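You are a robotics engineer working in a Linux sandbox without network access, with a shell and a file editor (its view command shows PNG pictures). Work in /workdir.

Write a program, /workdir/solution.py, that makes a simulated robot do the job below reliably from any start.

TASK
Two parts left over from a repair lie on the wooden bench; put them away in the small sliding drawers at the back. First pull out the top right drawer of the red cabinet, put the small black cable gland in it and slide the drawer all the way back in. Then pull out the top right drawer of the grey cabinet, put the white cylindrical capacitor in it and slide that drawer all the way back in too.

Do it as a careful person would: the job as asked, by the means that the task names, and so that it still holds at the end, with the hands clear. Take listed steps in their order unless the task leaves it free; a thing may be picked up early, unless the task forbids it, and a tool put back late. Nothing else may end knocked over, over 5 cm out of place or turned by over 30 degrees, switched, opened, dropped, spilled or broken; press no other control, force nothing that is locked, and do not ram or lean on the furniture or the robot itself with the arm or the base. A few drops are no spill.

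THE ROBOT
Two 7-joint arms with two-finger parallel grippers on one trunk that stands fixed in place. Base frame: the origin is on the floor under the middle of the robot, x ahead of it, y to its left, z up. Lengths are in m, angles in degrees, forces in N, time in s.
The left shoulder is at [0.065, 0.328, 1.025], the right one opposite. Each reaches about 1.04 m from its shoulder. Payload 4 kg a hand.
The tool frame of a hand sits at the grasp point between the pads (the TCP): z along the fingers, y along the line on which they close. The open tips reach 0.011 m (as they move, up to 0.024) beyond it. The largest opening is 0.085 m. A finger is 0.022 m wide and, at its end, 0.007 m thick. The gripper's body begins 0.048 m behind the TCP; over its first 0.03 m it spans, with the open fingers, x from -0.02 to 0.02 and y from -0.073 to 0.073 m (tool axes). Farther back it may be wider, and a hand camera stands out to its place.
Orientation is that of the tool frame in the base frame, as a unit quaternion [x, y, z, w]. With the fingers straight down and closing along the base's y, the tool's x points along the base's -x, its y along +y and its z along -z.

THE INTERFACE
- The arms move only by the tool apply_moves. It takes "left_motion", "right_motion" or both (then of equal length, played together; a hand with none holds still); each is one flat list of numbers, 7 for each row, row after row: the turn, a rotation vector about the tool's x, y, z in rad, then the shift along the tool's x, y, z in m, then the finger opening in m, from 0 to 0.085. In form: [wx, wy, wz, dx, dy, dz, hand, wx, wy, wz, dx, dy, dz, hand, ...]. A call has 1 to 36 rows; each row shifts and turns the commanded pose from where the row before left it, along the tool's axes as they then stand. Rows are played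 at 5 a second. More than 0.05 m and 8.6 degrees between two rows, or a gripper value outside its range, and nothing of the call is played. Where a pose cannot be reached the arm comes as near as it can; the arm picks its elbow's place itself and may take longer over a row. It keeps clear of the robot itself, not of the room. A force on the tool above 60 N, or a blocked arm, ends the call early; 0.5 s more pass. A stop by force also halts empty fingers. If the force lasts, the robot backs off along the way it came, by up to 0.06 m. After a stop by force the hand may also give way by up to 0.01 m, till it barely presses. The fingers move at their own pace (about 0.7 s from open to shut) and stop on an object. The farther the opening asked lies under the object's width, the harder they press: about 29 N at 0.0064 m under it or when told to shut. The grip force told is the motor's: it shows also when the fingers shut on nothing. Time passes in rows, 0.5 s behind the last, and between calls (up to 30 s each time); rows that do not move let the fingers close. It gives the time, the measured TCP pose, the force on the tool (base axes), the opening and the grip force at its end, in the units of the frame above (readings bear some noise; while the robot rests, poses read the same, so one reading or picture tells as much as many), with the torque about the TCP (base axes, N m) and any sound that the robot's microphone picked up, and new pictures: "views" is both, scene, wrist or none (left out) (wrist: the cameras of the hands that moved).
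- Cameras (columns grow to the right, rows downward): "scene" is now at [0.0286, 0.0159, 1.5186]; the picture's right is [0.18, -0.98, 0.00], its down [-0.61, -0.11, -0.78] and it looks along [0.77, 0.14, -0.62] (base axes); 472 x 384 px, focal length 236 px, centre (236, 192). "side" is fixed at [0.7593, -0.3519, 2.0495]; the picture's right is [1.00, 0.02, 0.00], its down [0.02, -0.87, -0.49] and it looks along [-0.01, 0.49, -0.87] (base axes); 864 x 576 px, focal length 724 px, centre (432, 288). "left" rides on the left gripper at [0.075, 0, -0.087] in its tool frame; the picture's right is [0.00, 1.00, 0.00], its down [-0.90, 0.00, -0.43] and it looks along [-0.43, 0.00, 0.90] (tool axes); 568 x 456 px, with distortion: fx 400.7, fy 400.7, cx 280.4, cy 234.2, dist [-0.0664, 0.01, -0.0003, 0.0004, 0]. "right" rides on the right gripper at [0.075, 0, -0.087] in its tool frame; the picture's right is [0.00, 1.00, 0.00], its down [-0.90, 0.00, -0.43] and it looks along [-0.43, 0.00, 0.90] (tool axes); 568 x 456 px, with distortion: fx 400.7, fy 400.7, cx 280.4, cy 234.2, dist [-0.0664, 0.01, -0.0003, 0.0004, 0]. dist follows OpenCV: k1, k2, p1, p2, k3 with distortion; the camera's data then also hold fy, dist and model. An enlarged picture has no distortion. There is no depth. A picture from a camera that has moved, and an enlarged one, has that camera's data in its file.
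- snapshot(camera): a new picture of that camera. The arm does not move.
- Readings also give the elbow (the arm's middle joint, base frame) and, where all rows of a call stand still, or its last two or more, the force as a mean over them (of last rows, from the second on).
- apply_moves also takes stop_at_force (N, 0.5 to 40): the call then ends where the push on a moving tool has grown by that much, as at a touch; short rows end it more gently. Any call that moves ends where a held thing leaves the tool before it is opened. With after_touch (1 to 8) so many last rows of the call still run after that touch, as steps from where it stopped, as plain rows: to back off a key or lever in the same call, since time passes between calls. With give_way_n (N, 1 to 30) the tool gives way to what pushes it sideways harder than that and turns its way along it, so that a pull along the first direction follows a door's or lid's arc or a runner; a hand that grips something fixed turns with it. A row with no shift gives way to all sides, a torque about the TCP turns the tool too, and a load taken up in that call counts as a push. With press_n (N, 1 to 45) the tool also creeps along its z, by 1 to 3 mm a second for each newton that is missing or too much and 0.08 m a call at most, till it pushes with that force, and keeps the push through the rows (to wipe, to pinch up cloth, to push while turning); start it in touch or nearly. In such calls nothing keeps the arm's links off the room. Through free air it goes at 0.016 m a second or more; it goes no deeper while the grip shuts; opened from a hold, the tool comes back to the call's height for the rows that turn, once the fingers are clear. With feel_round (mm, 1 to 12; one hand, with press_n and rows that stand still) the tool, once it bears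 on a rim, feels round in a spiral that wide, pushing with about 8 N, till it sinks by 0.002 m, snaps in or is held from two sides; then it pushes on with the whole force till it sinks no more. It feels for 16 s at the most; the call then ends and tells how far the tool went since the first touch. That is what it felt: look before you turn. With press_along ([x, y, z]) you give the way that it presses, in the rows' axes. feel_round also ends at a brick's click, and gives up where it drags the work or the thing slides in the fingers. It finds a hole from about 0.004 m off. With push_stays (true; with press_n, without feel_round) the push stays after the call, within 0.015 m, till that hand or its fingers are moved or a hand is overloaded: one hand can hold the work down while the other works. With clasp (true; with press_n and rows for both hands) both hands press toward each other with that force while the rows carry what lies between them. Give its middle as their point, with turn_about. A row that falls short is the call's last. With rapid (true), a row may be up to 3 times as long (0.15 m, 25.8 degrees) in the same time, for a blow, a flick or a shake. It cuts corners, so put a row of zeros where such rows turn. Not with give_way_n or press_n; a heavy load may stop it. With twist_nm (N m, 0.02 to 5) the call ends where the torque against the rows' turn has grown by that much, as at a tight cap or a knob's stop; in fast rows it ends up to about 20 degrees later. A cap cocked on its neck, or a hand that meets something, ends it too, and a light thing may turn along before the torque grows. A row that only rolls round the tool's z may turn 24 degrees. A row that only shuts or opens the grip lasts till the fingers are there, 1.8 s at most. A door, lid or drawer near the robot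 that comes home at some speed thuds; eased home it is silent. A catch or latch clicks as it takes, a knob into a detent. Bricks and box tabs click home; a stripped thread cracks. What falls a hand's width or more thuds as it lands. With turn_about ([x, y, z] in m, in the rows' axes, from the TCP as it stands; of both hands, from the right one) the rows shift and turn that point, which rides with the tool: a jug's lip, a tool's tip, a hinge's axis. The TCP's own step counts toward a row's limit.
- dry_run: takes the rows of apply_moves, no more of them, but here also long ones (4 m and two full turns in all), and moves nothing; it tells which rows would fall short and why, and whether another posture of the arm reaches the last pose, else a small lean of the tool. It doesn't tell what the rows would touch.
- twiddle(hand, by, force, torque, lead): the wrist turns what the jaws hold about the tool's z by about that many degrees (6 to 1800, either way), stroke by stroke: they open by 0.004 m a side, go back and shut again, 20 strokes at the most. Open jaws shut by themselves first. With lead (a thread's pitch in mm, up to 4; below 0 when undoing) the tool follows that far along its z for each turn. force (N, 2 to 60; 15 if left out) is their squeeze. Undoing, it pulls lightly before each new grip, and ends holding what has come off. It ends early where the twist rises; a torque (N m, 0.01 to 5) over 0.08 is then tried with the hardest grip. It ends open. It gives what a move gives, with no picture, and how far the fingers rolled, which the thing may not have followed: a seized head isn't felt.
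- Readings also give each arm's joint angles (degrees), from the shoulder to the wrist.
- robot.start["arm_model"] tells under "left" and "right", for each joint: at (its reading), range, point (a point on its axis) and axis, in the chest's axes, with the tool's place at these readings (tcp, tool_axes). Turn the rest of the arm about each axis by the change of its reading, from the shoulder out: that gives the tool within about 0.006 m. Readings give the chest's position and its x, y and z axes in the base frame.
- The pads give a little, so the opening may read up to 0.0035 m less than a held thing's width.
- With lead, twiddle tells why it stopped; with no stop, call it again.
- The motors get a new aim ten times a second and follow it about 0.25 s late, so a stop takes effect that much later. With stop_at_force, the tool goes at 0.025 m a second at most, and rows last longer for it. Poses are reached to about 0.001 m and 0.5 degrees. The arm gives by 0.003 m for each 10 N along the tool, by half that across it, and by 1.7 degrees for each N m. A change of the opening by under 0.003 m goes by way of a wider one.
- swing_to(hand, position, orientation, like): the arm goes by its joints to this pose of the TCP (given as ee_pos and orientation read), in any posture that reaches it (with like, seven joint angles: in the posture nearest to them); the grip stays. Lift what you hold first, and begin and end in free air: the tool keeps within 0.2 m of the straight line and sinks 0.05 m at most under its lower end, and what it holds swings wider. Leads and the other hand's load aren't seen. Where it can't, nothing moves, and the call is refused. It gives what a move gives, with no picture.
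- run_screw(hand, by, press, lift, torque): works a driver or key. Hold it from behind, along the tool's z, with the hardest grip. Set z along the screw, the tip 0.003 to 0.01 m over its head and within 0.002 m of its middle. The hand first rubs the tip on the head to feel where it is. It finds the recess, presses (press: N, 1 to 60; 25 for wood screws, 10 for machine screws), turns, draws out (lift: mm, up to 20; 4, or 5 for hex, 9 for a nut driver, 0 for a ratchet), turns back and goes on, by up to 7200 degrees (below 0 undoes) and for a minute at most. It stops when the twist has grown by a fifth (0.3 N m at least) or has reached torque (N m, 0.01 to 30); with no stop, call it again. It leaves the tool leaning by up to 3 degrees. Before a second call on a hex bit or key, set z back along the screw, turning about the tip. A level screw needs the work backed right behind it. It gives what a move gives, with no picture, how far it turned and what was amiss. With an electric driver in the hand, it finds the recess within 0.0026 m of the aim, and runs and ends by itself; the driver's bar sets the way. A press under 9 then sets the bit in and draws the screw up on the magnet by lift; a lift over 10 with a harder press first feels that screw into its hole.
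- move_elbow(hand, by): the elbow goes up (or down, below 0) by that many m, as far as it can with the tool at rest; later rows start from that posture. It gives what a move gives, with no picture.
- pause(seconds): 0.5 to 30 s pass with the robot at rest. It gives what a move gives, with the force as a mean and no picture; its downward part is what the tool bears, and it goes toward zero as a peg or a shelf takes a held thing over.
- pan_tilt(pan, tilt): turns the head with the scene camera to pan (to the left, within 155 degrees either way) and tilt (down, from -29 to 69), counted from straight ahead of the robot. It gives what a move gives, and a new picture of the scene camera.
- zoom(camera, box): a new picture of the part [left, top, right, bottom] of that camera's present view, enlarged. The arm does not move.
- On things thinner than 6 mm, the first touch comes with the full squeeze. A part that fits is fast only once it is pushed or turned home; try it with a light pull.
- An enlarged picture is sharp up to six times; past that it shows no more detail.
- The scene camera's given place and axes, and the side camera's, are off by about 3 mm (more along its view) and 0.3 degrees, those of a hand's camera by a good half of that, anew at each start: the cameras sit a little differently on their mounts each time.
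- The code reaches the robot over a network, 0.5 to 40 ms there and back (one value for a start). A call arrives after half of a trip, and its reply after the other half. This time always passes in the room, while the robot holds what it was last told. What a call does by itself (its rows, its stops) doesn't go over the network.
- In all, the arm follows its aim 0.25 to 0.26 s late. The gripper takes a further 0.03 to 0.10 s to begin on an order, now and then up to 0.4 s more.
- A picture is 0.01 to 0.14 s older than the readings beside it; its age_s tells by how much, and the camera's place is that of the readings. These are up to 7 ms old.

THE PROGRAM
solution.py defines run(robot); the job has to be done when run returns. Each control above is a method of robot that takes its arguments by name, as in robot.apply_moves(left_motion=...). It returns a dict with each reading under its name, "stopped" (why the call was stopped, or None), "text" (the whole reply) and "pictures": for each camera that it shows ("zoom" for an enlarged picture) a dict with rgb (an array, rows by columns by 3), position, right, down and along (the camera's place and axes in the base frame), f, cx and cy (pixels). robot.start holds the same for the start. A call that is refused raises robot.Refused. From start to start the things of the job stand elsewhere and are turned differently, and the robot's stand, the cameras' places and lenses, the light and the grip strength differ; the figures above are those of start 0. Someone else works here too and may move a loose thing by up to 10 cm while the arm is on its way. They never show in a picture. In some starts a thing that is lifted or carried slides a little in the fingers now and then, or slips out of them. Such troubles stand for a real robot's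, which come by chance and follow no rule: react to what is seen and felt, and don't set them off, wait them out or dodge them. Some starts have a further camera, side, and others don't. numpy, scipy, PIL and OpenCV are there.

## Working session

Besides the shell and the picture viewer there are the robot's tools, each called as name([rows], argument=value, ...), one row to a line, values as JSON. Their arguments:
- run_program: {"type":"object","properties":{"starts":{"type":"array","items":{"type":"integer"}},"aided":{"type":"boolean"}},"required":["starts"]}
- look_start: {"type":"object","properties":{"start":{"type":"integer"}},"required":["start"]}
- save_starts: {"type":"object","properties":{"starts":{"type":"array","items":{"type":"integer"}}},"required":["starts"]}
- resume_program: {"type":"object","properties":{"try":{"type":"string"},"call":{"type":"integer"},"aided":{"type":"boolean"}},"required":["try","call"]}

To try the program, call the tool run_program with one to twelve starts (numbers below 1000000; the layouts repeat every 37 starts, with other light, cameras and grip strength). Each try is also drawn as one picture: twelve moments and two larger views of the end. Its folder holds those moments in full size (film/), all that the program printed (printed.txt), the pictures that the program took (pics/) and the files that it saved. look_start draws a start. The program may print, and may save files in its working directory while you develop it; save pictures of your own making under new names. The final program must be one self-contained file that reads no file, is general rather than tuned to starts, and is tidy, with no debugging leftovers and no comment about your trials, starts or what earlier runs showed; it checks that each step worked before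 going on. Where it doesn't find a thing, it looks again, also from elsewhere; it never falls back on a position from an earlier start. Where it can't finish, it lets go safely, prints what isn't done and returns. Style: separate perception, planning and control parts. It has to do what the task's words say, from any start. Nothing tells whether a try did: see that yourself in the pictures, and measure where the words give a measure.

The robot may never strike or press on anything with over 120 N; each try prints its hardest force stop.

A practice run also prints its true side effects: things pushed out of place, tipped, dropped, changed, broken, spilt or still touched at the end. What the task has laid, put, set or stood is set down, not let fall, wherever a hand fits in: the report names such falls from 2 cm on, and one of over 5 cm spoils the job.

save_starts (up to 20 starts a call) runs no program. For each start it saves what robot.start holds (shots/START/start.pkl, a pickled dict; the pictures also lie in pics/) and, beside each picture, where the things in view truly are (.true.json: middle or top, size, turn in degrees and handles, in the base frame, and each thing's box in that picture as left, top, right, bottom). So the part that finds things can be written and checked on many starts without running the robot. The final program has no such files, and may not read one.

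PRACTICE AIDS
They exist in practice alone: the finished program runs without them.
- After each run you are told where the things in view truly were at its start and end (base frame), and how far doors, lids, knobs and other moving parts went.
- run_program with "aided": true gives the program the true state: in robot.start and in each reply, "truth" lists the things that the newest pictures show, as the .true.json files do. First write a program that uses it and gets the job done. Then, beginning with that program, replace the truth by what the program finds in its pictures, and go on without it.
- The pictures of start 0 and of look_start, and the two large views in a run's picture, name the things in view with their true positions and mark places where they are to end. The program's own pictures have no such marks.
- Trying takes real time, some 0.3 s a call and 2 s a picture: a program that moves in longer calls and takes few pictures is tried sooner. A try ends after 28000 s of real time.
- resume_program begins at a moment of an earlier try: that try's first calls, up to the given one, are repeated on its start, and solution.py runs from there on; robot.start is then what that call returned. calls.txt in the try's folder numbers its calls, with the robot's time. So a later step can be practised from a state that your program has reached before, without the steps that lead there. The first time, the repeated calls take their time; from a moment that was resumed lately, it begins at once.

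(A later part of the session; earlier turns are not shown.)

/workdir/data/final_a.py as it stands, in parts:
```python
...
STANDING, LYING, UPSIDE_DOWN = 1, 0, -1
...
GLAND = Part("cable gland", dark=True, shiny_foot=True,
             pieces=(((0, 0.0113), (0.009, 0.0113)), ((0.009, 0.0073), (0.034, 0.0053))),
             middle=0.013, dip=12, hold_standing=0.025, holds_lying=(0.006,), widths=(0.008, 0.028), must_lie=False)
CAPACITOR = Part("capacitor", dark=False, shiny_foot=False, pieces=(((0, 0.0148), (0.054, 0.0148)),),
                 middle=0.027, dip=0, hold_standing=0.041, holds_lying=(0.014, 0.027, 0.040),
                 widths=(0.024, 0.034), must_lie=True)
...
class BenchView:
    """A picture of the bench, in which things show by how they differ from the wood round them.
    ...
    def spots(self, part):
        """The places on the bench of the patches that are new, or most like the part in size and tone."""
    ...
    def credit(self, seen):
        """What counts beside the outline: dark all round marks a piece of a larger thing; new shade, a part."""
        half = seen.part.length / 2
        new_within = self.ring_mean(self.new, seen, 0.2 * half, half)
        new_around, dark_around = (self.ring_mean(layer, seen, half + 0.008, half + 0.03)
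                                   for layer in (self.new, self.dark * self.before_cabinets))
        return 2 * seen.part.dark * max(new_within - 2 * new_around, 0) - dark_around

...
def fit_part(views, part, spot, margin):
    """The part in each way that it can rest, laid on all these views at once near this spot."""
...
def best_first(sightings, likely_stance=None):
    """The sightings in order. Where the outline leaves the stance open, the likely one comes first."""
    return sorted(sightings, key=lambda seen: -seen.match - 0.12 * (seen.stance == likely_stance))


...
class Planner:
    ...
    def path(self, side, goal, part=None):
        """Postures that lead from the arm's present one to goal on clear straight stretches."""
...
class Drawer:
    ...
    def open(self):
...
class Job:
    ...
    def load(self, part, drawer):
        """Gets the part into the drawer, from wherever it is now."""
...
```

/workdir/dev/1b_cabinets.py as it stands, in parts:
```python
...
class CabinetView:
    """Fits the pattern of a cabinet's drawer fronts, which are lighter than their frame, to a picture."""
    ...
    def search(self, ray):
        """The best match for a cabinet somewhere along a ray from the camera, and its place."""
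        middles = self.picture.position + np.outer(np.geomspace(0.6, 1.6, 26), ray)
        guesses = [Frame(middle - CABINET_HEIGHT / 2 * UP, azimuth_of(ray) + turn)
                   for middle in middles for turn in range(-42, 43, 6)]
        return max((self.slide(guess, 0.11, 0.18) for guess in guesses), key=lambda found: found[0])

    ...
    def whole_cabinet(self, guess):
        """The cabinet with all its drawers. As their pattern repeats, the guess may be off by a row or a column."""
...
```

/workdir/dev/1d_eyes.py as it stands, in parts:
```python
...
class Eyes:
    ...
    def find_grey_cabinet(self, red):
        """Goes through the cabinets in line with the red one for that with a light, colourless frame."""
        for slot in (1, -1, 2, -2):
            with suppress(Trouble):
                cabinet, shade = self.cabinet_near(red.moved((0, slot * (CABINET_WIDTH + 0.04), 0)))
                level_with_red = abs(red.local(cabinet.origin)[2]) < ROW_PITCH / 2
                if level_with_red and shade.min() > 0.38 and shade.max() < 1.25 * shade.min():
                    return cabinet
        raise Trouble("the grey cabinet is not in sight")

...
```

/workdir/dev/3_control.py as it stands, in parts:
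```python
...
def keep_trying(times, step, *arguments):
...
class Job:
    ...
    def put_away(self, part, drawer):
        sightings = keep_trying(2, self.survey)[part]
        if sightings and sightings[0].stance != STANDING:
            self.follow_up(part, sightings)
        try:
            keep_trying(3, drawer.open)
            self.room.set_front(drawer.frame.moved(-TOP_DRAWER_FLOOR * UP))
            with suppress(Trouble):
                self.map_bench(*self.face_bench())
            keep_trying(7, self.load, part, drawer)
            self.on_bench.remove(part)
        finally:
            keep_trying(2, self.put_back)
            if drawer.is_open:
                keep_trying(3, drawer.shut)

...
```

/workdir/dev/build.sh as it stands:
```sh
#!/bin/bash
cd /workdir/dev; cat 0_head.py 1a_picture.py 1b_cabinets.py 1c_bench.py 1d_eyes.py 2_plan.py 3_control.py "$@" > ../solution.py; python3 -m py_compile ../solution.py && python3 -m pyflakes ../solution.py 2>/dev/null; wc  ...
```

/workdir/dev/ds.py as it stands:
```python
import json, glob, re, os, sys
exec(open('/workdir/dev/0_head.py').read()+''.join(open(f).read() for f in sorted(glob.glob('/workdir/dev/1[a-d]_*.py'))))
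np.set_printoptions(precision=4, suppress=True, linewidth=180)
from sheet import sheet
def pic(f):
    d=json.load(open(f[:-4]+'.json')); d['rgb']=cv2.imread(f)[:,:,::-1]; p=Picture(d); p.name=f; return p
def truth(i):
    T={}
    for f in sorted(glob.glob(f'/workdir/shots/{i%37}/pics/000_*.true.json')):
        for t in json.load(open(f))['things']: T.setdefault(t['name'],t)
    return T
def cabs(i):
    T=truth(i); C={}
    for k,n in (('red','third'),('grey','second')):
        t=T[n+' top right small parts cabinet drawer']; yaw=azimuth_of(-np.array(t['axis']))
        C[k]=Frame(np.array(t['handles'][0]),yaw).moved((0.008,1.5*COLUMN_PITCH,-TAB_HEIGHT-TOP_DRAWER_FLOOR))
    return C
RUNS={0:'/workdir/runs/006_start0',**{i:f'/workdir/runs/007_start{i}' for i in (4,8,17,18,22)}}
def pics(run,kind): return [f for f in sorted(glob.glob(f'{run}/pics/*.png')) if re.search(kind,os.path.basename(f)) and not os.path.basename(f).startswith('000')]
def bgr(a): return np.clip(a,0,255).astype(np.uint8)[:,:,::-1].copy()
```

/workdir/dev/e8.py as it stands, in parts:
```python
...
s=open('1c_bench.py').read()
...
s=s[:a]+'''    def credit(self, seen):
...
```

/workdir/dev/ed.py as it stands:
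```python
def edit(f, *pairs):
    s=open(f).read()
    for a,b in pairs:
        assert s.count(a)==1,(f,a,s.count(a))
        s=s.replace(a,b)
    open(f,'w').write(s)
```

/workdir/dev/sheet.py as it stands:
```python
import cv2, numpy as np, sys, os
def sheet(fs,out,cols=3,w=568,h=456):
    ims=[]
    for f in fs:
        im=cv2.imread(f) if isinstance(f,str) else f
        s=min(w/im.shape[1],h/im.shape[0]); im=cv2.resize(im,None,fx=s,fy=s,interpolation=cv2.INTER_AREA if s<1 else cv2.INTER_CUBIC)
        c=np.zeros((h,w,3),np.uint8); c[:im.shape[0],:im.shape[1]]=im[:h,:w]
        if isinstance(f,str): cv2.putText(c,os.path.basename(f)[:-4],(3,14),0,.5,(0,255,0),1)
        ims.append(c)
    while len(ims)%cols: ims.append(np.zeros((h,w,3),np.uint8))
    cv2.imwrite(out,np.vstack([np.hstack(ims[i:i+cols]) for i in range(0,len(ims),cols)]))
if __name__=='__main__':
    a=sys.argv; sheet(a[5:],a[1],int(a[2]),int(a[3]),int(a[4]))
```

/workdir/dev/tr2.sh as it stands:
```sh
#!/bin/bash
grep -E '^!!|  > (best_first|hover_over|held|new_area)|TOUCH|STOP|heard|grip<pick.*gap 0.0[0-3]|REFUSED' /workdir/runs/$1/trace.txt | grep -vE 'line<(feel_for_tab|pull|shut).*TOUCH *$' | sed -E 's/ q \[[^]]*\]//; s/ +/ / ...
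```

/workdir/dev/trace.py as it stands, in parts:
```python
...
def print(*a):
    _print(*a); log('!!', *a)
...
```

```bash
cd /workdir/dev; python3 - <<'EOF'
from ed import edit
edit('1d_eyes.py',("shade.min() > 0.38","shade.min() > 0.27"))
edit('3_control.py',("keep_trying(7, self.load","keep_trying(12, self.load"))
EOF
./build.sh trace.py
```

```text
1739 ../solution.py
```

run_program(starts=[34,31,36], aided=true)

```text
start 34: the program ran to its end; ended at 319 s after 143 calls; force stops 0; side effects: none; picture: runs/019_start34/film.png
truly, at the start (base frame, m): third top right small parts cabinet drawer middle [0.935, -0.255, 1.098], slid to 0.0 (shut 0.0, open 0.125); cable gland middle [0.442, 0.0, 0.867], turned -166.0 degrees; second top right small parts cabinet drawer middle [0.935, 0.175, 1.098], slid to 0.0 (shut 0.0, open 0.125); capacitor middle [0.625, -0.097, 0.881], turned 97.0 degrees; second top right small parts cabinet drawer inside top [0.937, 0.175, 1.081], turned -90.0 degrees; returned pump middle [0.49, -0.404, 0.99], turned -70.0 degrees; returned pump middle [0.458, -0.547, 0.99], turned -105.0 degrees; ear defenders middle [0.651, 0.35, 0.891], turned -90.0 degrees; wire brush middle [0.47, 0.6, 0.87], turned -5.0 degrees; safety goggles middle [0.7, -0.45, 0.887], turned -80.0 degrees
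truly, at the end (base frame, m): third top right small parts cabinet drawer middle [0.935, -0.255, 1.098], slid to -0.0 (shut 0.0, open 0.125); cable gland middle [0.991, -0.242, 1.09], turned 64.0 degrees; third top right small parts cabinet drawer inside top [0.937, -0.255, 1.081], turned -90.0 degrees; second top right small parts cabinet drawer middle [0.935, 0.175, 1.098], slid to -0.0 (shut 0.0, open 0.125); capacitor middle [0.918, 0.166, 1.096], turned -90.0 degrees; second top right small parts cabinet drawer inside top [0.937, 0.175, 1.081], turned -90.0 degrees
truly, parts that move: third top right small parts cabinet drawer slides from 0 (shut) to 125 (open) mm: 0 at the start, 0 to 124.8 on the way, -0 at the end; second top right small parts cabinet drawer slides from 0 (shut) to 125 (open) mm: 0 at the start, 0 to 124.8 on the way, -0 at the end; fourth top right small parts cabinet drawer slides from 0 (shut) to 125 (open) mm: 0 at the start, 0 to 0 on the way, 0 at the end; fourth top third small parts cabinet drawer slides from 0 (shut) to 125 (open) mm: 0 at the start, 0 to 0 on the way, 0 at the end; fourth second right small parts cabinet drawer slides from 0 (shut) to 125 (open) mm: 0 at the start, 0 to 0 on the way, 0 at the end; fourth second third small parts cabinet drawer slides from 0 (shut) to 125 (open) mm: 0 at the start, 0 to 0 on the way, 0 at the end; fourth top second small parts cabinet drawer slides from 0 (shut) to 125 (open) mm: 0 at the start, 0 to 0 on the way, 0 at the end; fourth second second small parts cabinet drawer slides from 0 (shut) to 125 (open) mm: 0 at the start, 0 to 0 on the way, 0 at the end
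Trying again: the right hand did not get there: stopped in row 2 (right hand): the held thing left the tool; the commanded pose is now the measured one.
Both parts are put away, and both drawers are shut.

start 31: the program ran to its end; ended at 524 s after 211 calls; force stops 0; side effects: none; picture: runs/019_start31/film.png
truly, at the start (base frame, m): third top right small parts cabinet drawer middle [0.785, -0.205, 1.098], slid to 0.0 (shut 0.0, open 0.125); cable gland middle [0.358, 0.061, 0.867], turned 126.0 degrees; third top right small parts cabinet drawer inside top [0.787, -0.205, 1.081], turned -90.0 degrees; second top right small parts cabinet drawer middle [0.785, 0.225, 1.098], slid to 0.0 (shut 0.0, open 0.125); capacitor middle [0.448, -0.126, 0.881], turned -148.0 degrees; second top right small parts cabinet drawer inside top [0.787, 0.225, 1.081], turned -90.0 degrees; returned pump middle [0.342, -0.344, 0.99], turned -90.0 degrees; returned pump middle [0.308, -0.497, 0.99], turned -105.0 degrees; safety goggles middle [0.55, -0.4, 0.887], turned -80.0 degrees; ear defenders middle [0.58, 0.361, 0.891], turned -90.0 degrees; wire brush middle [0.32, 0.65, 0.87], turned -5.0 degrees; oil can middle [0.5, -0.62, 0.943], turned -90.0 degrees; fourth top left small parts cabinet drawer middle [0.785, -0.344, 1.098], slid to 0.0 (shut 0.0, open 0.125); second top third small parts cabinet drawer middle [0.785, 0.322, 1.098], slid to 0.0 (shut 0.0, open 0.125); second top second small parts cabinet drawer middle [0.785, 0.419, 1.098], slid to 0.0 (shut 0.0, open 0.125); fourth second left small parts cabinet drawer middle [0.785, -0.344, 1.025], slid to 0.0 (shut 0.0, open 0.125)
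truly, at the end (base frame, m): third top right small parts cabinet drawer middle [0.785, -0.205, 1.098], slid to -0.0 (shut 0.0, open 0.125); cable gland middle [0.804, -0.191, 1.09], turned -161.0 degrees; third top right small parts cabinet drawer inside top [0.787, -0.205, 1.081], turned -90.0 degrees; second top right small parts cabinet drawer middle [0.785, 0.225, 1.098], slid to -0.0 (shut 0.0, open 0.125); capacitor middle [0.775, 0.228, 1.096], turned 87.0 degrees; second top right small parts cabinet drawer inside top [0.787, 0.225, 1.081], turned -90.0 degrees
truly, parts that move: third top right small parts cabinet drawer slides from 0 (shut) to 125 (open) mm: 0 at the start, 0 to 124.8 on the way, -0 at the end; second top right small parts cabinet drawer slides from 0 (shut) to 125 (open) mm: 0 at the start, 0 to 124.8 on the way, -0 at the end; fourth top left small parts cabinet drawer slides from 0 (shut) to 125 (open) mm: 0 at the start, 0 to 0 on the way, 0 at the end; second top third small parts cabinet drawer slides from 0 (shut) to 125 (open) mm: 0 at the start, 0 to 0 on the way, 0 at the end; second top second small parts cabinet drawer slides from 0 (shut) to 125 (open) mm: 0 at the start, 0 to 0 on the way, 0 at the end; fourth second left small parts cabinet drawer slides from 0 (shut) to 125 (open) mm: 0 at the start, 0 to 0 on the way, 0 at the end; fourth top second small parts cabinet drawer slides from 0 (shut) to 125 (open) mm: 0 at the start, 0 to 0 on the way, 0 at the end; second top left small parts cabinet drawer slides from 0 (shut) to 125 (open) mm: 0 at the start, 0 to 0 on the way, 0 at the end
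Trying again: the cable gland slipped out of the fingers.
Both parts are put away, and both drawers are shut.

start 36: the program ran to its end; ended at 333 s after 150 calls; force stops 0; side effects: none; picture: runs/019_start36/film.png
truly, at the start (base frame, m): third top right small parts cabinet drawer middle [0.985, -0.205, 1.098], slid to 0.0 (shut 0.0, open 0.125); cable gland middle [0.572, 0.15, 0.867], turned 109.0 degrees; third top right small parts cabinet drawer inside top [0.987, -0.205, 1.081], turned -90.0 degrees; second top right small parts cabinet drawer middle [0.985, 0.225, 1.098], slid to 0.0 (shut 0.0, open 0.125); capacitor middle [0.576, -0.033, 0.881], turned -91.0 degrees; second top right small parts cabinet drawer inside top [0.987, 0.225, 1.081], turned -90.0 degrees; returned pump middle [0.54, -0.354, 0.99], turned -70.0 degrees; returned pump middle [0.508, -0.497, 0.99], turned -105.0 degrees; safety goggles middle [0.75, -0.4, 0.887], turned -80.0 degrees; wire brush middle [0.52, 0.65, 0.87], turned -5.0 degrees; ear defenders middle [0.78, 0.365, 0.891], turned -90.0 degrees
truly, at the end (base frame, m): third top right small parts cabinet drawer middle [0.985, -0.205, 1.098], slid to -0.0 (shut 0.0, open 0.125); cable gland middle [1.021, -0.228, 1.09], turned 50.0 degrees; second top right small parts cabinet drawer middle [0.985, 0.225, 1.098], slid to -0.0 (shut 0.0, open 0.125); capacitor middle [0.968, 0.224, 1.096], turned -90.0 degrees; second top right small parts cabinet drawer inside top [0.987, 0.225, 1.081], turned -90.0 degrees
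truly, parts that move: third top right small parts cabinet drawer slides from 0 (shut) to 125 (open) mm: 0 at the start, 0 to 124.8 on the way, -0 at the end; second top right small parts cabinet drawer slides from 0 (shut) to 125 (open) mm: 0 at the start, 0 to 124.8 on the way, -0 at the end; fourth top second small parts cabinet drawer slides from 0 (shut) to 125 (open) mm: 0 at the start, 0 to 0 on the way, 0 at the end; fourth top left small parts cabinet drawer slides from 0 (shut) to 125 (open) mm: 0 at the start, 0 to 0 on the way, 0 at the end; fourth top third small parts cabinet drawer slides from 0 (shut) to 125 (open) mm: 0 at the start, 0 to 0 on the way, 0 at the end; fourth second second small parts cabinet drawer slides from 0 (shut) to 125 (open) mm: 0 at the start, 0 to 0 on the way, 0 at the end; fourth second left small parts cabinet drawer slides from 0 (shut) to 125 (open) mm: 0 at the start, 0 to 0 on the way, 0 at the end; fourth second third small parts cabinet drawer slides from 0 (shut) to 125 (open) mm: 0 at the start, 0 to 0 on the way, 0 at the end
Both parts are put away, and both drawers are shut.
```

```bash
cd /workdir; for r in 019_start34 019_start31 019_start36; do echo == $r; grep -E "find_(red|grey)_cabinet Frame|check_cabinet Frame" runs/$r/trace.txt | cut -c1-90; dev/tr2.sh $r; done; echo; grep -n -B8 -A3 "STOP" runs/019_start34/trace.txt | cut -c1-170
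```

```text
== 019_start34
  > find_red_cabinet Frame [ 0.8645 -0.1062  0.854 ] yaw -0.58
  > find_grey_cabinet Frame [0.8606 0.3228 0.8561] yaw -0.09
  > check_cabinet Frame [ 0.8612 -0.1135  0.8492] yaw -0.17
  > check_cabinet Frame [0.8631 0.3199 0.8473] yaw -0.04
 > bf G mid [0.446 0.001 0.871 ] standing match 0.67 TRUE [0.442, 0.0, 0.867] tilt 0 
 > bf C mid [0.627 -0.095 0.881 ] standing match 0.95 TRUE [0.625, -0.097, 0.881] tilt 0 
 > bf G mid [0.442 -0.000 0.866] standing match 0.79 TRUE [0.442, 0.0, 0.867] tilt 0 
 > hover_over Grasp right az 15 tilt 35 [0.437 -0.001 0.891]
54 136s grip<pick r [0.438 -0.001 0.892] F [0.6, 1.1, 0.2] gap 0.014 
60 150s line<put_in r [0.799 -0.255 1.146] F [0.2, 0.6, -0.3] gap 0.0 STOP stopped in row 2 (right hand): the held thing left the tool; the commanded 
!! Trying again: the right hand did not get there: stopped in row 2 (right hand): the held thing left the tool; the commanded pose is now the measured
 > new_area_in_drawer 0.0004
71 174s line<shut r [0.840 -0.255 1.112] F [-0.7, -0.1, 0.2] gap 0.064 TOUCH ['heard: click']
 > bf C mid [0.627 -0.095 0.881 ] standing match 0.95 TRUE [0.625, -0.097, 0.881] tilt 0 
 > bf C mid [0.625 -0.098 0.874] standing match 0.92 TRUE [0.625, -0.097, 0.881] tilt 0 
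 > hover_over Grasp left az 120 tilt -15 [0.624 -0.096 0.905]
116 262s grip<pick l [0.624 -0.097 0.905] F [0.1, -0.4, 1.3] gap 0.029 
124 282s line<put_in l [0.783 0.174 1.130] F [-0.3, 0.0, 0.8] gap 0.029 TOUCH 
 > held: true [6.253 -0.155 26.204] tilt 55 planned [6.623 0. 30.361] tilt 55
 > new_area_in_drawer 0.0022
137 306s line<shut l [0.840 0.174 1.110] F [-0.9, -0.9, 0.5] gap 0.064 TOUCH ['heard: click']
!! Both parts are put away, and both drawers are shut.
== 019_start31
  > find_red_cabinet Frame [ 0.7165 -0.0554  0.8512] yaw -0.35
  > find_grey_cabinet Frame [0.7147 0.3752 0.8523] yaw -0.08
  > check_cabinet Frame [ 0.7087 -0.0629  0.853 ] yaw -0.34
  > check_cabinet Frame [0.7127 0.3664 0.8492] yaw -0.05
 > bf G mid [0.363 0.064 0.868] standing match 0.66 TRUE [0.358, 0.061, 0.867] tilt 0 
 > bf C mid [0.451 -0.123 0.878] standing match 0.96 TRUE [0.448, -0.126, 0.881] tilt 0 
 > bf G mid [0.357 0.061 0.87 ] standing match 0.73 TRUE [0.358, 0.061, 0.867] tilt 0 
 > hover_over Grasp right az 30 tilt 25 [0.355 0.059 0.895]
58 145s grip<pick r [0.354 0.059 0.894] F [-1.1, 0.0, 1.1] gap 0.013 
61 152s swing<swing r [0.622 -0.203 1.228] F [-0.4, 0.0, -0.1] gap 0.0 like d1 STOP stopped (right hand): the held thing left the tool; the commanded 
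!! Trying again: the G slipped out of the fingers.
 > new_area_in_drawer 0.0000
 > bf G mid [0.651 0.017 0.86 ] lying 130 match 2.16 TRUE [0.648, 0.014, 0.859] tilt 101 
 > bf C mid [0.451 -0.123 0.878] standing match 0.96 TRUE [0.448, -0.126, 0.881] tilt 0 
 > bf G mid [0.645 0.015 0.861] lying 128 match 0.58 TRUE [0.648, 0.014, 0.859] tilt 101 
 > bf G mid [0.644 0.014 0.861] lying 127 match 0.70 TRUE [0.648, 0.014, 0.859] tilt 101 
 > hover_over Grasp right az -1 tilt 55 [0.635 0.011 0.877]
97 258s grip<pick r [0.636 0.011 0.879] F [0.3, 1.1, 3.2] gap 0.025 
102 270s line<set_down r [0.370 0.002 0.880] F [-0.2, -0.2, 1.4] gap 0.025 TOUCH 
 > held: true [-13.294 -5.109 16.041] tilt 103 planned [-8.078 -3.061 15.849] tilt 102
 > bf G mid [0.375 0.004 0.861] lying 121 match 0.68 TRUE [0.377, 0.003, 0.859] tilt 101 
 > bf G mid [0.375 0.003 0.861] lying 122 match 0.64 TRUE [0.377, 0.003, 0.859] tilt 101 
 > hover_over Grasp right az 302 tilt 15 [0.380 -0.004 0.881]
117 308s grip<pick r [0.379 -0.004 0.881] F [-0.4, -0.6, 0.4] gap 0.023 
123 326s line<put_in r [0.649 -0.205 1.127] F [-0.2, -0.4, -0.3] gap 0.023 TOUCH 
 > held: true [-13.638 0.369 19.016] tilt 121 planned [-13.984 -0. 16.792] tilt 122
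 > new_area_in_drawer 0.0003
136 351s line<shut r [0.69 -0.205 1.116] F [-0.6, 0.8, 1.4] gap 0.064 TOUCH ['heard: click']
 > bf C mid [0.451 -0.123 0.878] standing match 0.96 TRUE [0.448, -0.126, 0.881] tilt 0 
 > bf C mid [0.448 -0.125 0.876] standing match 0.87 TRUE [0.448, -0.126, 0.881] tilt 0 
 > hover_over Grasp left az 60 tilt -15 [0.449 -0.124 0.907]
185 468s grip<pick l [0.448 -0.124 0.907] F [0.5, -0.2, 0.5] gap 0.03 
191 483s line<put_in l [0.633 0.224 1.13 ] F [0.0, -0.4, 0.1] gap 0.03 TOUCH 
 > held: true [4.771 0.275 25.079] tilt 50 planned [6.623 -0. 30.361] tilt 50
 > new_area_in_drawer 0.0019
204 508s line<shut l [0.690 0.224 1.109] F [-1.5, 0.3, 0.4] gap 0.064 TOUCH ['heard: click']
!! Both parts are put away, and both drawers are shut.
== 019_start36
  > find_red_cabinet Frame [ 0.9248 -0.0509  0.8439] yaw -0.39
  > find_grey_cabinet Frame [0.9028 0.3741 0.8554] yaw 0.31
  > check_cabinet Frame [ 0.91   -0.062   0.8479] yaw 0.18
  > check_cabinet Frame [0.9111 0.3667 0.851 ] yaw 0.14
 > bf G mid [0.581 0.159 0.860] standing match 0.50 TRUE [0.572, 0.15, 0.867] tilt 0 
 > bf C mid [0.582 -0.026 0.870] standing match 0.91 TRUE [0.576, -0.033, 0.881] tilt 0 
 > bf G mid [0.570 0.149 0.864] standing match 0.76 TRUE [0.572, 0.15, 0.867] tilt 0 
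 > hover_over Grasp right az 30 tilt 35 [0.566 0.147 0.890]
61 148s grip<pick r [0.566 0.147 0.891] F [0.8, -0.2, 0.9] gap 0.014 
66 162s line<put_in r [0.849 -0.205 1.126] F [-0.8, -0.4, 1.2] gap 0.014 TOUCH 
 > held: true [-9.338 -0.548 24.084] tilt 10 planned [-10.588 -0. 23.921] tilt 10
 > new_area_in_drawer 0.0004
79 187s line<shut r [0.89 -0.206 1.111 ] F [-0.7, 0.3, 0.2] gap 0.063 TOUCH ['heard: click']
 > bf C mid [0.582 -0.026 0.870] standing match 0.90 TRUE [0.576, -0.033, 0.881] tilt 0 
 > bf C mid [0.576 -0.034 0.878 ] standing match 0.96 TRUE [0.576, -0.033, 0.881] tilt 0 
 > hover_over Grasp left az 0 tilt 5 [0.576 -0.034 0.908]
126 284s grip<pick l [0.576 -0.034 0.908] F [-0.3, 0.0, 0.0] gap 0.029 
131 296s line<put_in l [0.838 0.224 1.134] F [-0.2, -0.3, 1.2] gap 0.029 TOUCH 
 > held: true [-2.417 0. 27.074] tilt 40 planned [-2.220 0. 30.785 ] tilt 40
 > new_area_in_drawer 0.0023
144 321s line<shut l [0.890 0.224 1.114] F [0.0, 1.2, 0.5] gap 0.063 TOUCH ['heard: click']
!! Both parts are put away, and both drawers are shut.

61-52 131s line<pick r [ 0.4374 -0.0019  0.9521] F [0.0, 0.5, -0.1] gap 0.0584 q [  16   26  -51  116   74   46 -100]   
62-53 134s line<pick r [ 0.4373 -0.0018  0.8917] F [-0.7, 0.6, -0.8] gap 0.0584 q [  22   33  -45  121   89   44 -116]   
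63-54 136s grip<pick r [ 0.4383 -0.0016  0.8921] F [0.6, 1.1, 0.2] gap 0.0146 q [  21   33  -45  121   89   44 -116]   
64-55 139s line<pick r [ 0.4381 -0.0017  0.9675] F [-0.2, -0.1, -0.8] gap 0.0146 q [ 15  24 -51 115  70  45 -96]   
65-56 141s swing<swing r [0.5286 0.0339 1.0857] F [-0.7, -0.4, -0.5] gap 0.0146 q [ 18  21 -41  92  51  48 -68] like d2  
66-57 143s swing<swing r [0.5896 0.0533 1.2414] F [0.0, 0.7, -0.7] gap 0.0146 q [ 19  19 -33  69  32  52 -41] like d2  
67-58 145s swing<swing r [ 0.7744 -0.2554  1.2251] F [0.7, -0.2, -0.6] gap 0.0146 q [  0  32 -19  45  21  66 -15] like d2  
68-59 149s line<put_in r [ 0.7999 -0.2555  1.1466] F [-0.5, 0.4, 0.1] gap 0.0 q [  0  35 -18  55  22  53 -18]   
69:60 150s line<put_in r [ 0.7998 -0.2555  1.1469] F [0.2, 0.6, -0.3] gap 0.0 q [  0  35 -18  55  22  53 -18]  STOP stopped in row 2 (right hand): the held thing left the
70-61 153s line<put_in r [ 0.7743 -0.2545  1.2245] F [0.2, 0.2, 0.2] gap 0.0 q [  1  32 -18  45  20  65 -15]   
71-!! Trying again: the right hand did not get there: stopped in row 2 (right hand): the held thing left the tool; the commanded pose is now the measured one.
72-62 154s grip<ease_grip r [ 0.7743 -0.2546  1.2245] F [1.0, 0.2, 1.2] gap 0.0077 q [  1  32 -18  45  20  65 -15]   
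```

```bash
cd /workdir; python3 - <<'EOF'
import glob,json,os
from PIL import Image, ImageDraw
r='data/017_start31/'
fs=[f for f in sorted(glob.glob(r+'pics/*.png')) if ('left' in f or 'right' in f) and not os.path.basename(f).startswith('000')]
print(len(fs))
W,H=284,228
n=len(fs); s=Image.new('RGB',(6*W,((n+5)//6)*H))
for k,f in enumerate(fs):
    i=Image.open(f).convert('RGB').resize((W,H)); d=json.load(open(f[:-4]+'.json'))
    ImageDraw.Draw(i).text((3,3),os.path.basename(f)[:-4]+' %.2f %.2f %.2f'%tuple(d['position']),fill=(255,255,0))
    s.paste(i,((k%6)*W,(k//6)*H))
s.save('/tmp/s.png')
EOF
awk '{printf "%s:%s ",$1,substr($4,1,2)}' data/017_start31/calls.txt | cut -c1100-3400
```

```text
34
:sw 174:sw 175:ap 176:ap 177:ap 178:ap 179:ap 180:ap 181:ap 182:sn 183:ap 184:ap 185:ap 186:ap 187:ap 188:ap 189:ap 190:ap 191:ap 192:sw 193:sw 194:sw 195:pa 196:zo 197:zo 198:zo 199:zo 200:zo 201:zo 202:zo 203:zo 204:zo 205:sw 206:sw 207:sw 208:sw 209:ap 210:sn 211:ap 212:ap 213:ap 214:ap 215:ap 216:ap 217:ap 218:ap 219:ap 220:ap 221:ap 222:ap 223:ap 224:ap 225:sn 226:pa 227:sw 228:sw 229:sw 230:sw 231:ap 232:sn 233:ap 234:ap 235:ap 236:ap 237:ap 238:sw 239:ap 240:sw 241:sw 242:sw 243:sw 244:ap 245:sn 246:sw 247:sw 248:sw 249:pa 250:zo 251:zo 252:zo 253:zo 254:zo 255:zo 256:zo 257:zo 258:zo 259:sw 260:sw 261:sw 262:sw 263:sw 264:ap 265:ap 266:sn 267:ap 268:sn 269:sw 270:sw 271:sw 272:sw 273:sw 274:sw 275:sw 276:sw 277:sw 278:sw 279:ap 280:sn 281:ap 282:ap 283:ap 284:ap 285:ap 286:ap 287:sw 288:sw 289:sw 290:ap 291:sn 292:sw 293:sw 294:sw 295:pa 296:zo 297:zo 298:zo 299:zo 300:zo 301:zo 302:zo 303:zo 304:zo 305:sw 306:sw 307:sw 308:sw 309:sw 310:ap 311:ap 312:sn 313:ap 314:sn 315:sw 316:sw 317:sw 318:sw 319:sw 320:sw 321:sw 322:sw 323:sw 324:sw 325:ap 326:sn 327:ap 328:ap 329:ap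 330:ap 331:ap 332:ap 333:sw 334:sw 335:sw 336:sw 337:ap 338:sn 339:sw 340:sw 341:sw 342:pa 343:zo 344:zo 345:zo 346:zo 347:zo 348:zo 349:zo 350:zo 351:zo 352:sw 353:sw 354:sw 355:sw 356:sw 357:ap 358:ap 359:sn 360:ap 361:sn 362:sw 363:sw 364:sw 365:sw 366:sw 367:sw 368:sw 369:sw 370:sw 371:sw 372:ap 373:sn 374:ap 375:ap 376:ap 377:ap 378:ap 379:sw 380:sw 381:ap 382:sw 383:sw 384:sw 385:sw 386:ap 387:sn 388:sw 389:sw 390:sw 391:pa 392:zo 393:zo 394:zo 395:zo 396:zo 397:zo 398:zo 399:zo 400:zo 401:sw 402:sw 403:sw 404:sw 405:sw 406:sw 407:ap 408:ap 409:sn 410:ap 411:sn 412:sw 413:sw 414:sw 415:ap 416:sn 417:ap 418:ap 419:ap 420:ap 421:ap 422:sw 423:sw 424:sw 425:sw 426:ap 427:ap 428:ap 429:ap 430:ap 431:ap 432:ap 433:sn 434:ap 435:ap 436:ap 437:ap 438:ap 439:ap 440:ap 441:ap 442:ap 443:sw 444:sw 
```

View /tmp/s.png

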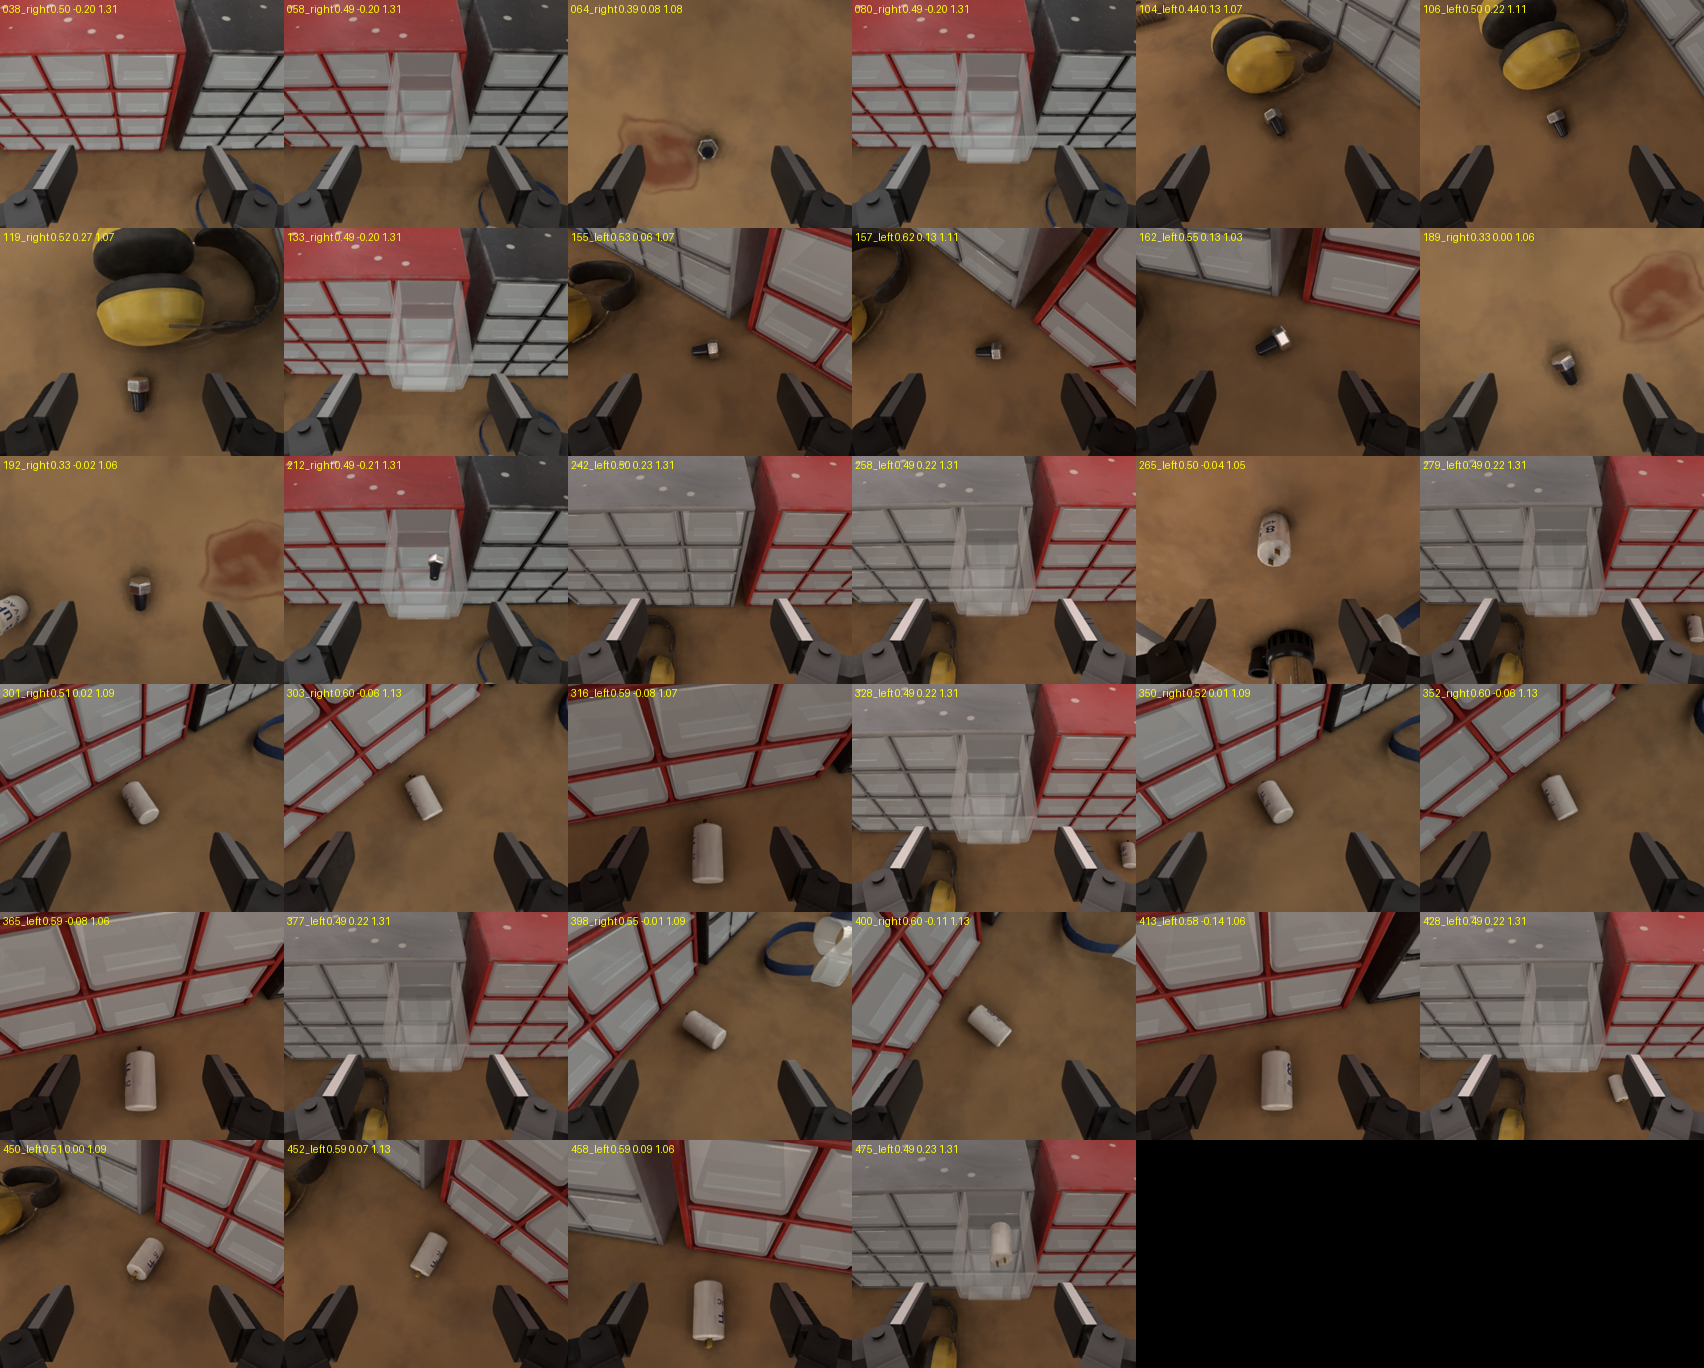

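```bash
cd /workdir; cat > solution.py <<'EOF'
import numpy as np
from scipy.spatial.transform import Rotation
def run(robot):
    def show(r):
        R=Rotation.from_quat(r['left_orientation']).as_matrix(); p=np.array(r['left_ee_pos'])
        t=[t for t in r.get('truth') or [] if t['name']=='capacitor']
        print(r['time_s'],p,'gap',r['left_finger_gap'],'grip',r['left_gripper_force'],'F',r['left_ft_force'],r.get('stopped'),
              (np.round(1000*(np.array(t[0]['centre'])-p)@R),t[0].get('tilt')) if t else '', 'z',np.round(R[:,2],2))
        return R
    R=show(robot.start)
    robot.snapshot(camera='left')
    for k in range(8):
        r=robot.apply_moves(left_motion=[0,0,0,*(np.array([0,0,0.01])@R),0.0]*2,views='wrist'); show(r)
EOF
```

```text
(no output)
```

resume_program(try="runs/017_start31", call=284, aided=true)

```text
start 31: the program ran to its end; ended at 735 s after 9 calls; force stops 0; side effects: test cap is still touched; picture: runs/020_start31/film.png
truly, at the start (base frame, m): third top right small parts cabinet drawer middle [0.785, -0.205, 1.098], slid to 0.0 (shut 0.0, open 0.125); cable gland middle [0.358, 0.061, 0.867], turned 126.0 degrees; third top right small parts cabinet drawer inside top [0.787, -0.205, 1.081], turned -90.0 degrees; second top right small parts cabinet drawer middle [0.785, 0.225, 1.098], slid to 0.0 (shut 0.0, open 0.125); capacitor middle [0.448, -0.126, 0.881], turned -148.0 degrees; second top right small parts cabinet drawer inside top [0.787, 0.225, 1.081], turned -90.0 degrees; returned pump middle [0.342, -0.344, 0.99], turned -90.0 degrees; returned pump middle [0.308, -0.497, 0.99], turned -105.0 degrees; safety goggles middle [0.55, -0.4, 0.887], turned -80.0 degrees; ear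 defenders middle [0.58, 0.361, 0.891], turned -90.0 degrees; wire brush middle [0.32, 0.65, 0.87], turned -5.0 degrees; oil can middle [0.5, -0.62, 0.943], turned -90.0 degrees; fourth top left small parts cabinet drawer middle [0.785, -0.344, 1.098], slid to 0.0 (shut 0.0, open 0.125); second top third small parts cabinet drawer middle [0.785, 0.322, 1.098], slid to 0.0 (shut 0.0, open 0.125); second top second small parts cabinet drawer middle [0.785, 0.419, 1.098], slid to 0.0 (shut 0.0, open 0.125); fourth second left small parts cabinet drawer middle [0.785, -0.344, 1.025], slid to 0.0 (shut 0.0, open 0.125)
truly, at the end (base frame, m): third top right small parts cabinet drawer middle [0.785, -0.205, 1.098], slid to -0.0 (shut 0.0, open 0.125); cable gland middle [0.501, 0.169, 0.859], turned 146.0 degrees; third top right small parts cabinet drawer inside top [0.787, -0.205, 1.081], turned -90.0 degrees; second top right small parts cabinet drawer middle [0.67, 0.225, 1.098], slid to 0.1153 (shut 0.0, open 0.125); capacitor middle [0.054, 0.41, 0.755], turned 104.0 degrees; second top right small parts cabinet drawer inside top [0.671, 0.225, 1.081], turned -90.0 degrees; third second third small parts cabinet drawer middle [0.785, -0.108, 1.025], slid to 0.0 (shut 0.0, open 0.125); third top third small parts cabinet drawer middle [0.785, -0.108, 1.098], slid to 0.0 (shut 0.0, open 0.125); third second second small parts cabinet drawer middle [0.785, -0.011, 1.025], slid to 0.0 (shut 0.0, open 0.125); third third third small parts cabinet drawer middle [0.785, -0.108, 0.952], slid to 0.0 (shut 0.0, open 0.125); third top second small parts cabinet drawer middle [0.785, -0.011, 1.098], slid to 0.0 (shut 0.0, open 0.125); third third second small parts cabinet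 drawer middle [0.785, -0.011, 0.952], slid to 0.0 (shut 0.0, open 0.125); third second right small parts cabinet drawer middle [0.785, -0.205, 1.025], slid to 0.0 (shut 0.0, open 0.125); third third right small parts cabinet drawer middle [0.785, -0.205, 0.952], slid to 0.0 (shut 0.0, open 0.125); third bottom third small parts cabinet drawer middle [0.785, -0.108, 0.879], slid to 0.0 (shut 0.0, open 0.125); third second left small parts cabinet drawer middle [0.785, 0.086, 1.025], slid to 0.0 (shut 0.0, open 0.125)
truly, parts that move: third top right small parts cabinet drawer slides from 0 (shut) to 125 (open) mm: 0 at the start, 0 to 124.8 on the way, -0 at the end; second top right small parts cabinet drawer slides from 0 (shut) to 125 (open) mm: 0 at the start, 0 to 119.4 on the way, 115.3 at the end; fourth top left small parts cabinet drawer slides from 0 (shut) to 125 (open) mm: 0 at the start, 0 to 0 on the way, 0 at the end; second top third small parts cabinet drawer slides from 0 (shut) to 125 (open) mm: 0 at the start, 0 to 0 on the way, 0 at the end; second top second small parts cabinet drawer slides from 0 (shut) to 125 (open) mm: 0 at the start, 0 to 0 on the way, 0 at the end; fourth second left small parts cabinet drawer slides from 0 (shut) to 125 (open) mm: 0 at the start, 0 to 0 on the way, 0 at the end; fourth top second small parts cabinet drawer slides from 0 (shut) to 125 (open) mm: 0 at the start, 0 to 0 on the way, 0 at the end; second top left small parts cabinet drawer slides from 0 (shut) to 125 (open) mm: 0 at the start, 0 to 0 on the way, 0 at the end
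726.2 [ 0.6182 -0.0835  0.8784] gap 0.0 grip 32.8 F [0.7, 0.6, -0.5] None (array([-476., -367., -465.]), 90) z [ 0.8  -0.17 -0.57]
728.0 [ 0.6192 -0.0836  0.8981] gap 0.0 grip 32.9 F [0.2, -0.2, 0.0] None (array([-493., -367., -454.]), 90) z [ 0.8  -0.17 -0.57]
728.9 [ 0.6184 -0.0847  0.9181] gap 0.0 grip 33.3 F [-0.4, -0.4, -0.5] None (array([-509., -366., -444.]), 90) z [ 0.8  -0.17 -0.57]
729.8 [ 0.6188 -0.0842  0.9379] gap 0.0 grip 33.9 F [-0.8, -0.7, -0.4] None (array([-525., -366., -432.]), 90) z [ 0.8  -0.17 -0.57]
730.8 [ 0.6189 -0.0837  0.9586] gap 0.0 grip 33.1 F [0.6, -0.4, 0.3] None (array([-542., -367., -420.]), 90) z [ 0.8  -0.17 -0.57]
731.7 [ 0.6198 -0.0835  0.9777] gap 0.0 grip 33.0 F [0.4, -1.2, 0.1] None (array([-558., -365., -410.]), 90) z [ 0.8  -0.17 -0.57]
732.7 [ 0.619  -0.0839  0.9985] gap 0.0 grip 32.8 F [0.6, -0.1, 0.4] None (array([-575., -365., -398.]), 90) z [ 0.8  -0.17 -0.57]
733.6 [ 0.6188 -0.0838  1.0171] gap 0.0 grip 33.0 F [0.9, -0.9, 0.2] None (array([-590., -365., -387.]), 90) z [ 0.8  -0.17 -0.57]
734.5 [ 0.6185 -0.084   1.0379] gap 0.0 grip 33.1 F [1.0, 0.4, 0.5] None (array([-607., -365., -375.]), 90) z [ 0.8  -0.17 -0.57]
```

```bash
cd /workdir; dev/build.sh trace.py; python3 - <<'EOF'
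import glob,re,collections
tot=collections.defaultdict(lambda:[0,0,[]])
for f in sorted(glob.glob('runs/01[3-9]_start*/trace.txt')):
    L=open(f).read().split('\n'); forced='/015_' in f or '/014_' in f or '/013_' in f
    last=None; seen=collections.Counter()
    for k,l in enumerate(L):
        if '> best_first' in l: last=l
        if 'hover_over Grasp' in l:
            part='C' if 'capacitor' in last.split('mid')[0] else 'G'
            st='lying' if 'lying' in last.split('match')[0] else 'up'
            tilt=int(re.search(r'tilt (-?\d+)',l).group(1))
            seen[part]+=1
            if forced and seen[part]==1: continue
            res=None
            for m in L[k+1:]:
                if '> held' in m: res=0;break
                if m.startswith('!!'): res=1 if ('slipped' in m or 'left the tool' in m) else None;break
            if res is not None:
                t=tot[part,st,tilt>=45]; t[0]+=1; t[1]+=res
                if res: t[2].append(f.split('/')[1])
for k,v in sorted(tot.items()): print(k,v)
EOF
```

```text
1739 ../solution.py
('C', 'lying', False) [4, 0, []]
('C', 'lying', True) [7, 1, ['015_start18']]
('C', 'up', False) [19, 1, ['016_start44']]
('C', 'up', True) [2, 0, []]
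('G', 'lying', False) [13, 1, ['014_start15']]
('G', 'lying', True) [5, 1, ['014_start18']]
('G', 'up', False) [18, 5, ['014_start19', '015_start24', '016_start40', '019_start31', '019_start34']]
('G', 'up', True) [2, 0, []]
```

```bash
cd /workdir/dev; cat t13.py; cat > t31.py <<'EOF'
from ds import *
from multiprocessing import Pool
def one(run):
    i=int(run.split('start')[1]); C=cabs(i); T=truth(i)
    z=pics(run,'zoom|scene'); 
    # the first run of 4+ zooms is the bench scan
    k=next(k for k in range(len(z)) if all('zoom' in f for f in z[k:k+4])); scan=[]
    while k<len(z) and 'zoom' in z[k]: scan.append(z[k]); k+=1
    red=CabinetView(pic(pics(run,'zoom')[0])); row=red.whole_cabinet(C['red'])
    line=os.path.basename(run)
    views=[BenchView(pic(f),row) for f in scan]
    for part in (GLAND,CAPACITOR):
        fits=[replace(s,match=s.match+v.credit(s)) for v in views for spot in v.spots(part) for s in fit_part([v],part,spot,0.012)]
        t=np.array(T[part.name]['centre']); good=[s for s in fits if np.linalg.norm(s.centre-t)<0.04]; bad=[s for s in fits if np.linalg.norm(s.centre-t)>=0.04]
        g=best_first(good,STANDING); b=best_first(bad,STANDING)
        line+=' | %s %s false %s'%(part.name[:3],'%.2f/%d'%(g[0].match,g[0].stance) if g else None,'%.2f/%d'%(b[0].match,b[0].stance) if b else None)
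    return line
with Pool(2) as p:
    for l in p.imap(one,sorted(glob.glob('/workdir/runs/01[67]_start*'))): print(l,flush=True)
EOF
time python3 t31.py
```

```text
# contact sheet of true and false part candidates in tiles
from ds import *
from multiprocessing import Pool
import pickle
def rowof(r):
    m=re.search(r'find_red_cabinet Frame \[([^]]*)\] yaw (\S+)',open(r+'/trace.txt').read())
    return Frame(np.array(m.group(1).split(),float),float(m.group(2)))
def tiles(r,first=True):
    out=[]
    for f in pics(r,'zoom|left|right'):
        if 'zoom' not in f:
            if first and out: break
            continue
        p=pic(f)
        if p.axes[2][2]<-.62 and abs(p.focal[0]/json.load(open(r+'/pics/000_scene.json'))['f']/ (p.width/472) -3)<.05: out.append(f)
    return out
def one(a):
    f,i,r=a; T=truth(i); v=BenchView(pic(f),rowof(r)); out=[]
    for part in (GLAND,CAPACITOR):
        for spot in v.spots(part)[:3]:
            fits=[replace(s,match=s.match+v.credit(s)) for s in fit_part([v],part,spot,float(os.environ.get('M',.012)))]; d=np.hypot(*(spot-T[part.name]['centre'])[:2])
            if len(fits)<2: continue
            b=best_first(fits,1)[0]
            if d<.035 or b.match>LEAST_MATCH[part.dark]-.12:
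                c=v.picture.project(b.centre); h=int(.045*v.picture.scale(b.centre))
                im=cv2.resize(cv2.getRectSubPix(bgr(v.picture.rgb),(2*h,2*h),tuple(c)),(150,150),interpolation=cv2.INTER_CUBIC)
                cv2.putText(im,'%d %.2f/%.2f'%(i,fits[0].match,fits[1].match),(2,14),0,.5,(0,255,0) if d<.035 else (0,0,255),1)
                out.append((part.name,d<.035,b.match+.12*(b.stance==1),im,i))
    return out
if __name__=='__main__':
    J=[(f,int(r.split('start')[1].strip('/')),r) for r in sys.argv[1:] for f in tiles(r)]
    R=sum(Pool(2).map(one,J),[]); rows=[]
    for n in (GLAND.name,CAPACITOR.name):
        for t in (True,False):
            L=sorted([x for x in R if x[0]==n and x[1]==t],key=lambda x:x[2] if t else -x[2]); seen={}; 
            L=[x for x in L if seen.setdefault(x[4],[]).append(1) or len(seen[x[4]])<=(1 if t else 2)]
            print(n,t,' '.join('%d:%.2f'%(x[4],x[2]) for x in L)); L=[x[3] for x in L[:12]]
            rows.append(np.hstack(L+[np.zeros((150,150,3),np.uint8)]*(12-len(L))))
    cv2.imwrite('/tmp/s.png',np.vstack(rows))
016_start25 | cab 0.55/1 false 0.38/1 | cap 0.93/1 false 0.38/1
016_start26 | cab 0.60/1 false 0.36/1 | cap 0.93/1 false 0.38/1
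016_start37 | cab 0.59/1 false 0.18/1 | cap 0.94/1 false 0.23/1
016_start38 | cab 0.56/1 false 0.31/1 | cap 0.94/1 false 0.38/1
016_start40 | cab 0.55/1 false 0.31/1 | cap 0.93/1 false 0.39/1
016_start41 | cab 0.62/1 false 0.28/1 | cap 0.96/1 false 0.27/1
016_start42 | cab 0.58/1 false 0.41/1 | cap 0.96/1 false 0.72/0
016_start43 | cab 0.57/1 false 0.28/1 | cap 0.86/1 false 0.29/1
016_start44 | cab 0.60/1 false 0.35/1 | cap 0.92/1 false 0.44/0
016_start46 | cab 0.63/1 false 0.49/0 | cap 0.92/1 false 0.36/1
016_start47 | cab 0.57/1 false 0.56/0 | cap 0.93/1 false 0.44/1
016_start49 | cab 0.65/1 false 0.35/1 | cap 0.94/1 false 0.30/1
017_start27 | cab 0.62/1 false 0.29/1 | cap 0.89/1 false 0.49/0
017_start28 | cab 0.61/1 false 0.39/1 | cap 0.94/1 false 0.34/1
017_start29 | cab 0.67/1 false 0.35/1 | cap 0.96/1 false 0.38/1
017_start30 | cab 0.69/1 false 0.39/1 | cap 0.95/1 false 0.51/0
017_start31 | cab 0.66/1 false 0.40/1 | cap 0.96/1 false 0.38/1
017_start32 | cab 0.58/1 false 0.42/1 | cap 0.93/1 false 0.55/0
017_start33 | cab 0.68/1 false 0.38/1 | cap 0.83/1 false 0.52/0
017_start34 | cab 0.70/1 false 0.18/1 | cap 0.95/1 false 0.53/0
017_start35 | cab 0.61/1 false 0.35/0 | cap 0.97/1 false 0.49/0
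017_start36 | cab 0.52/1 false 0.56/0 | cap 0.92/1 false 0.35/1
real	9m18.486s
user	14m53.221s
sys	0m4.438s
```

```bash
cd /workdir/dev; cat > blind.py <<'EOF'

_fp = find_part
def find_part(views, part, expected=None):
    return [] if views[0].picture.width == 472 else _fp(views, part, expected)
EOF
./build.sh trace.py blind.py
```

```text
1743 ../solution.py
```

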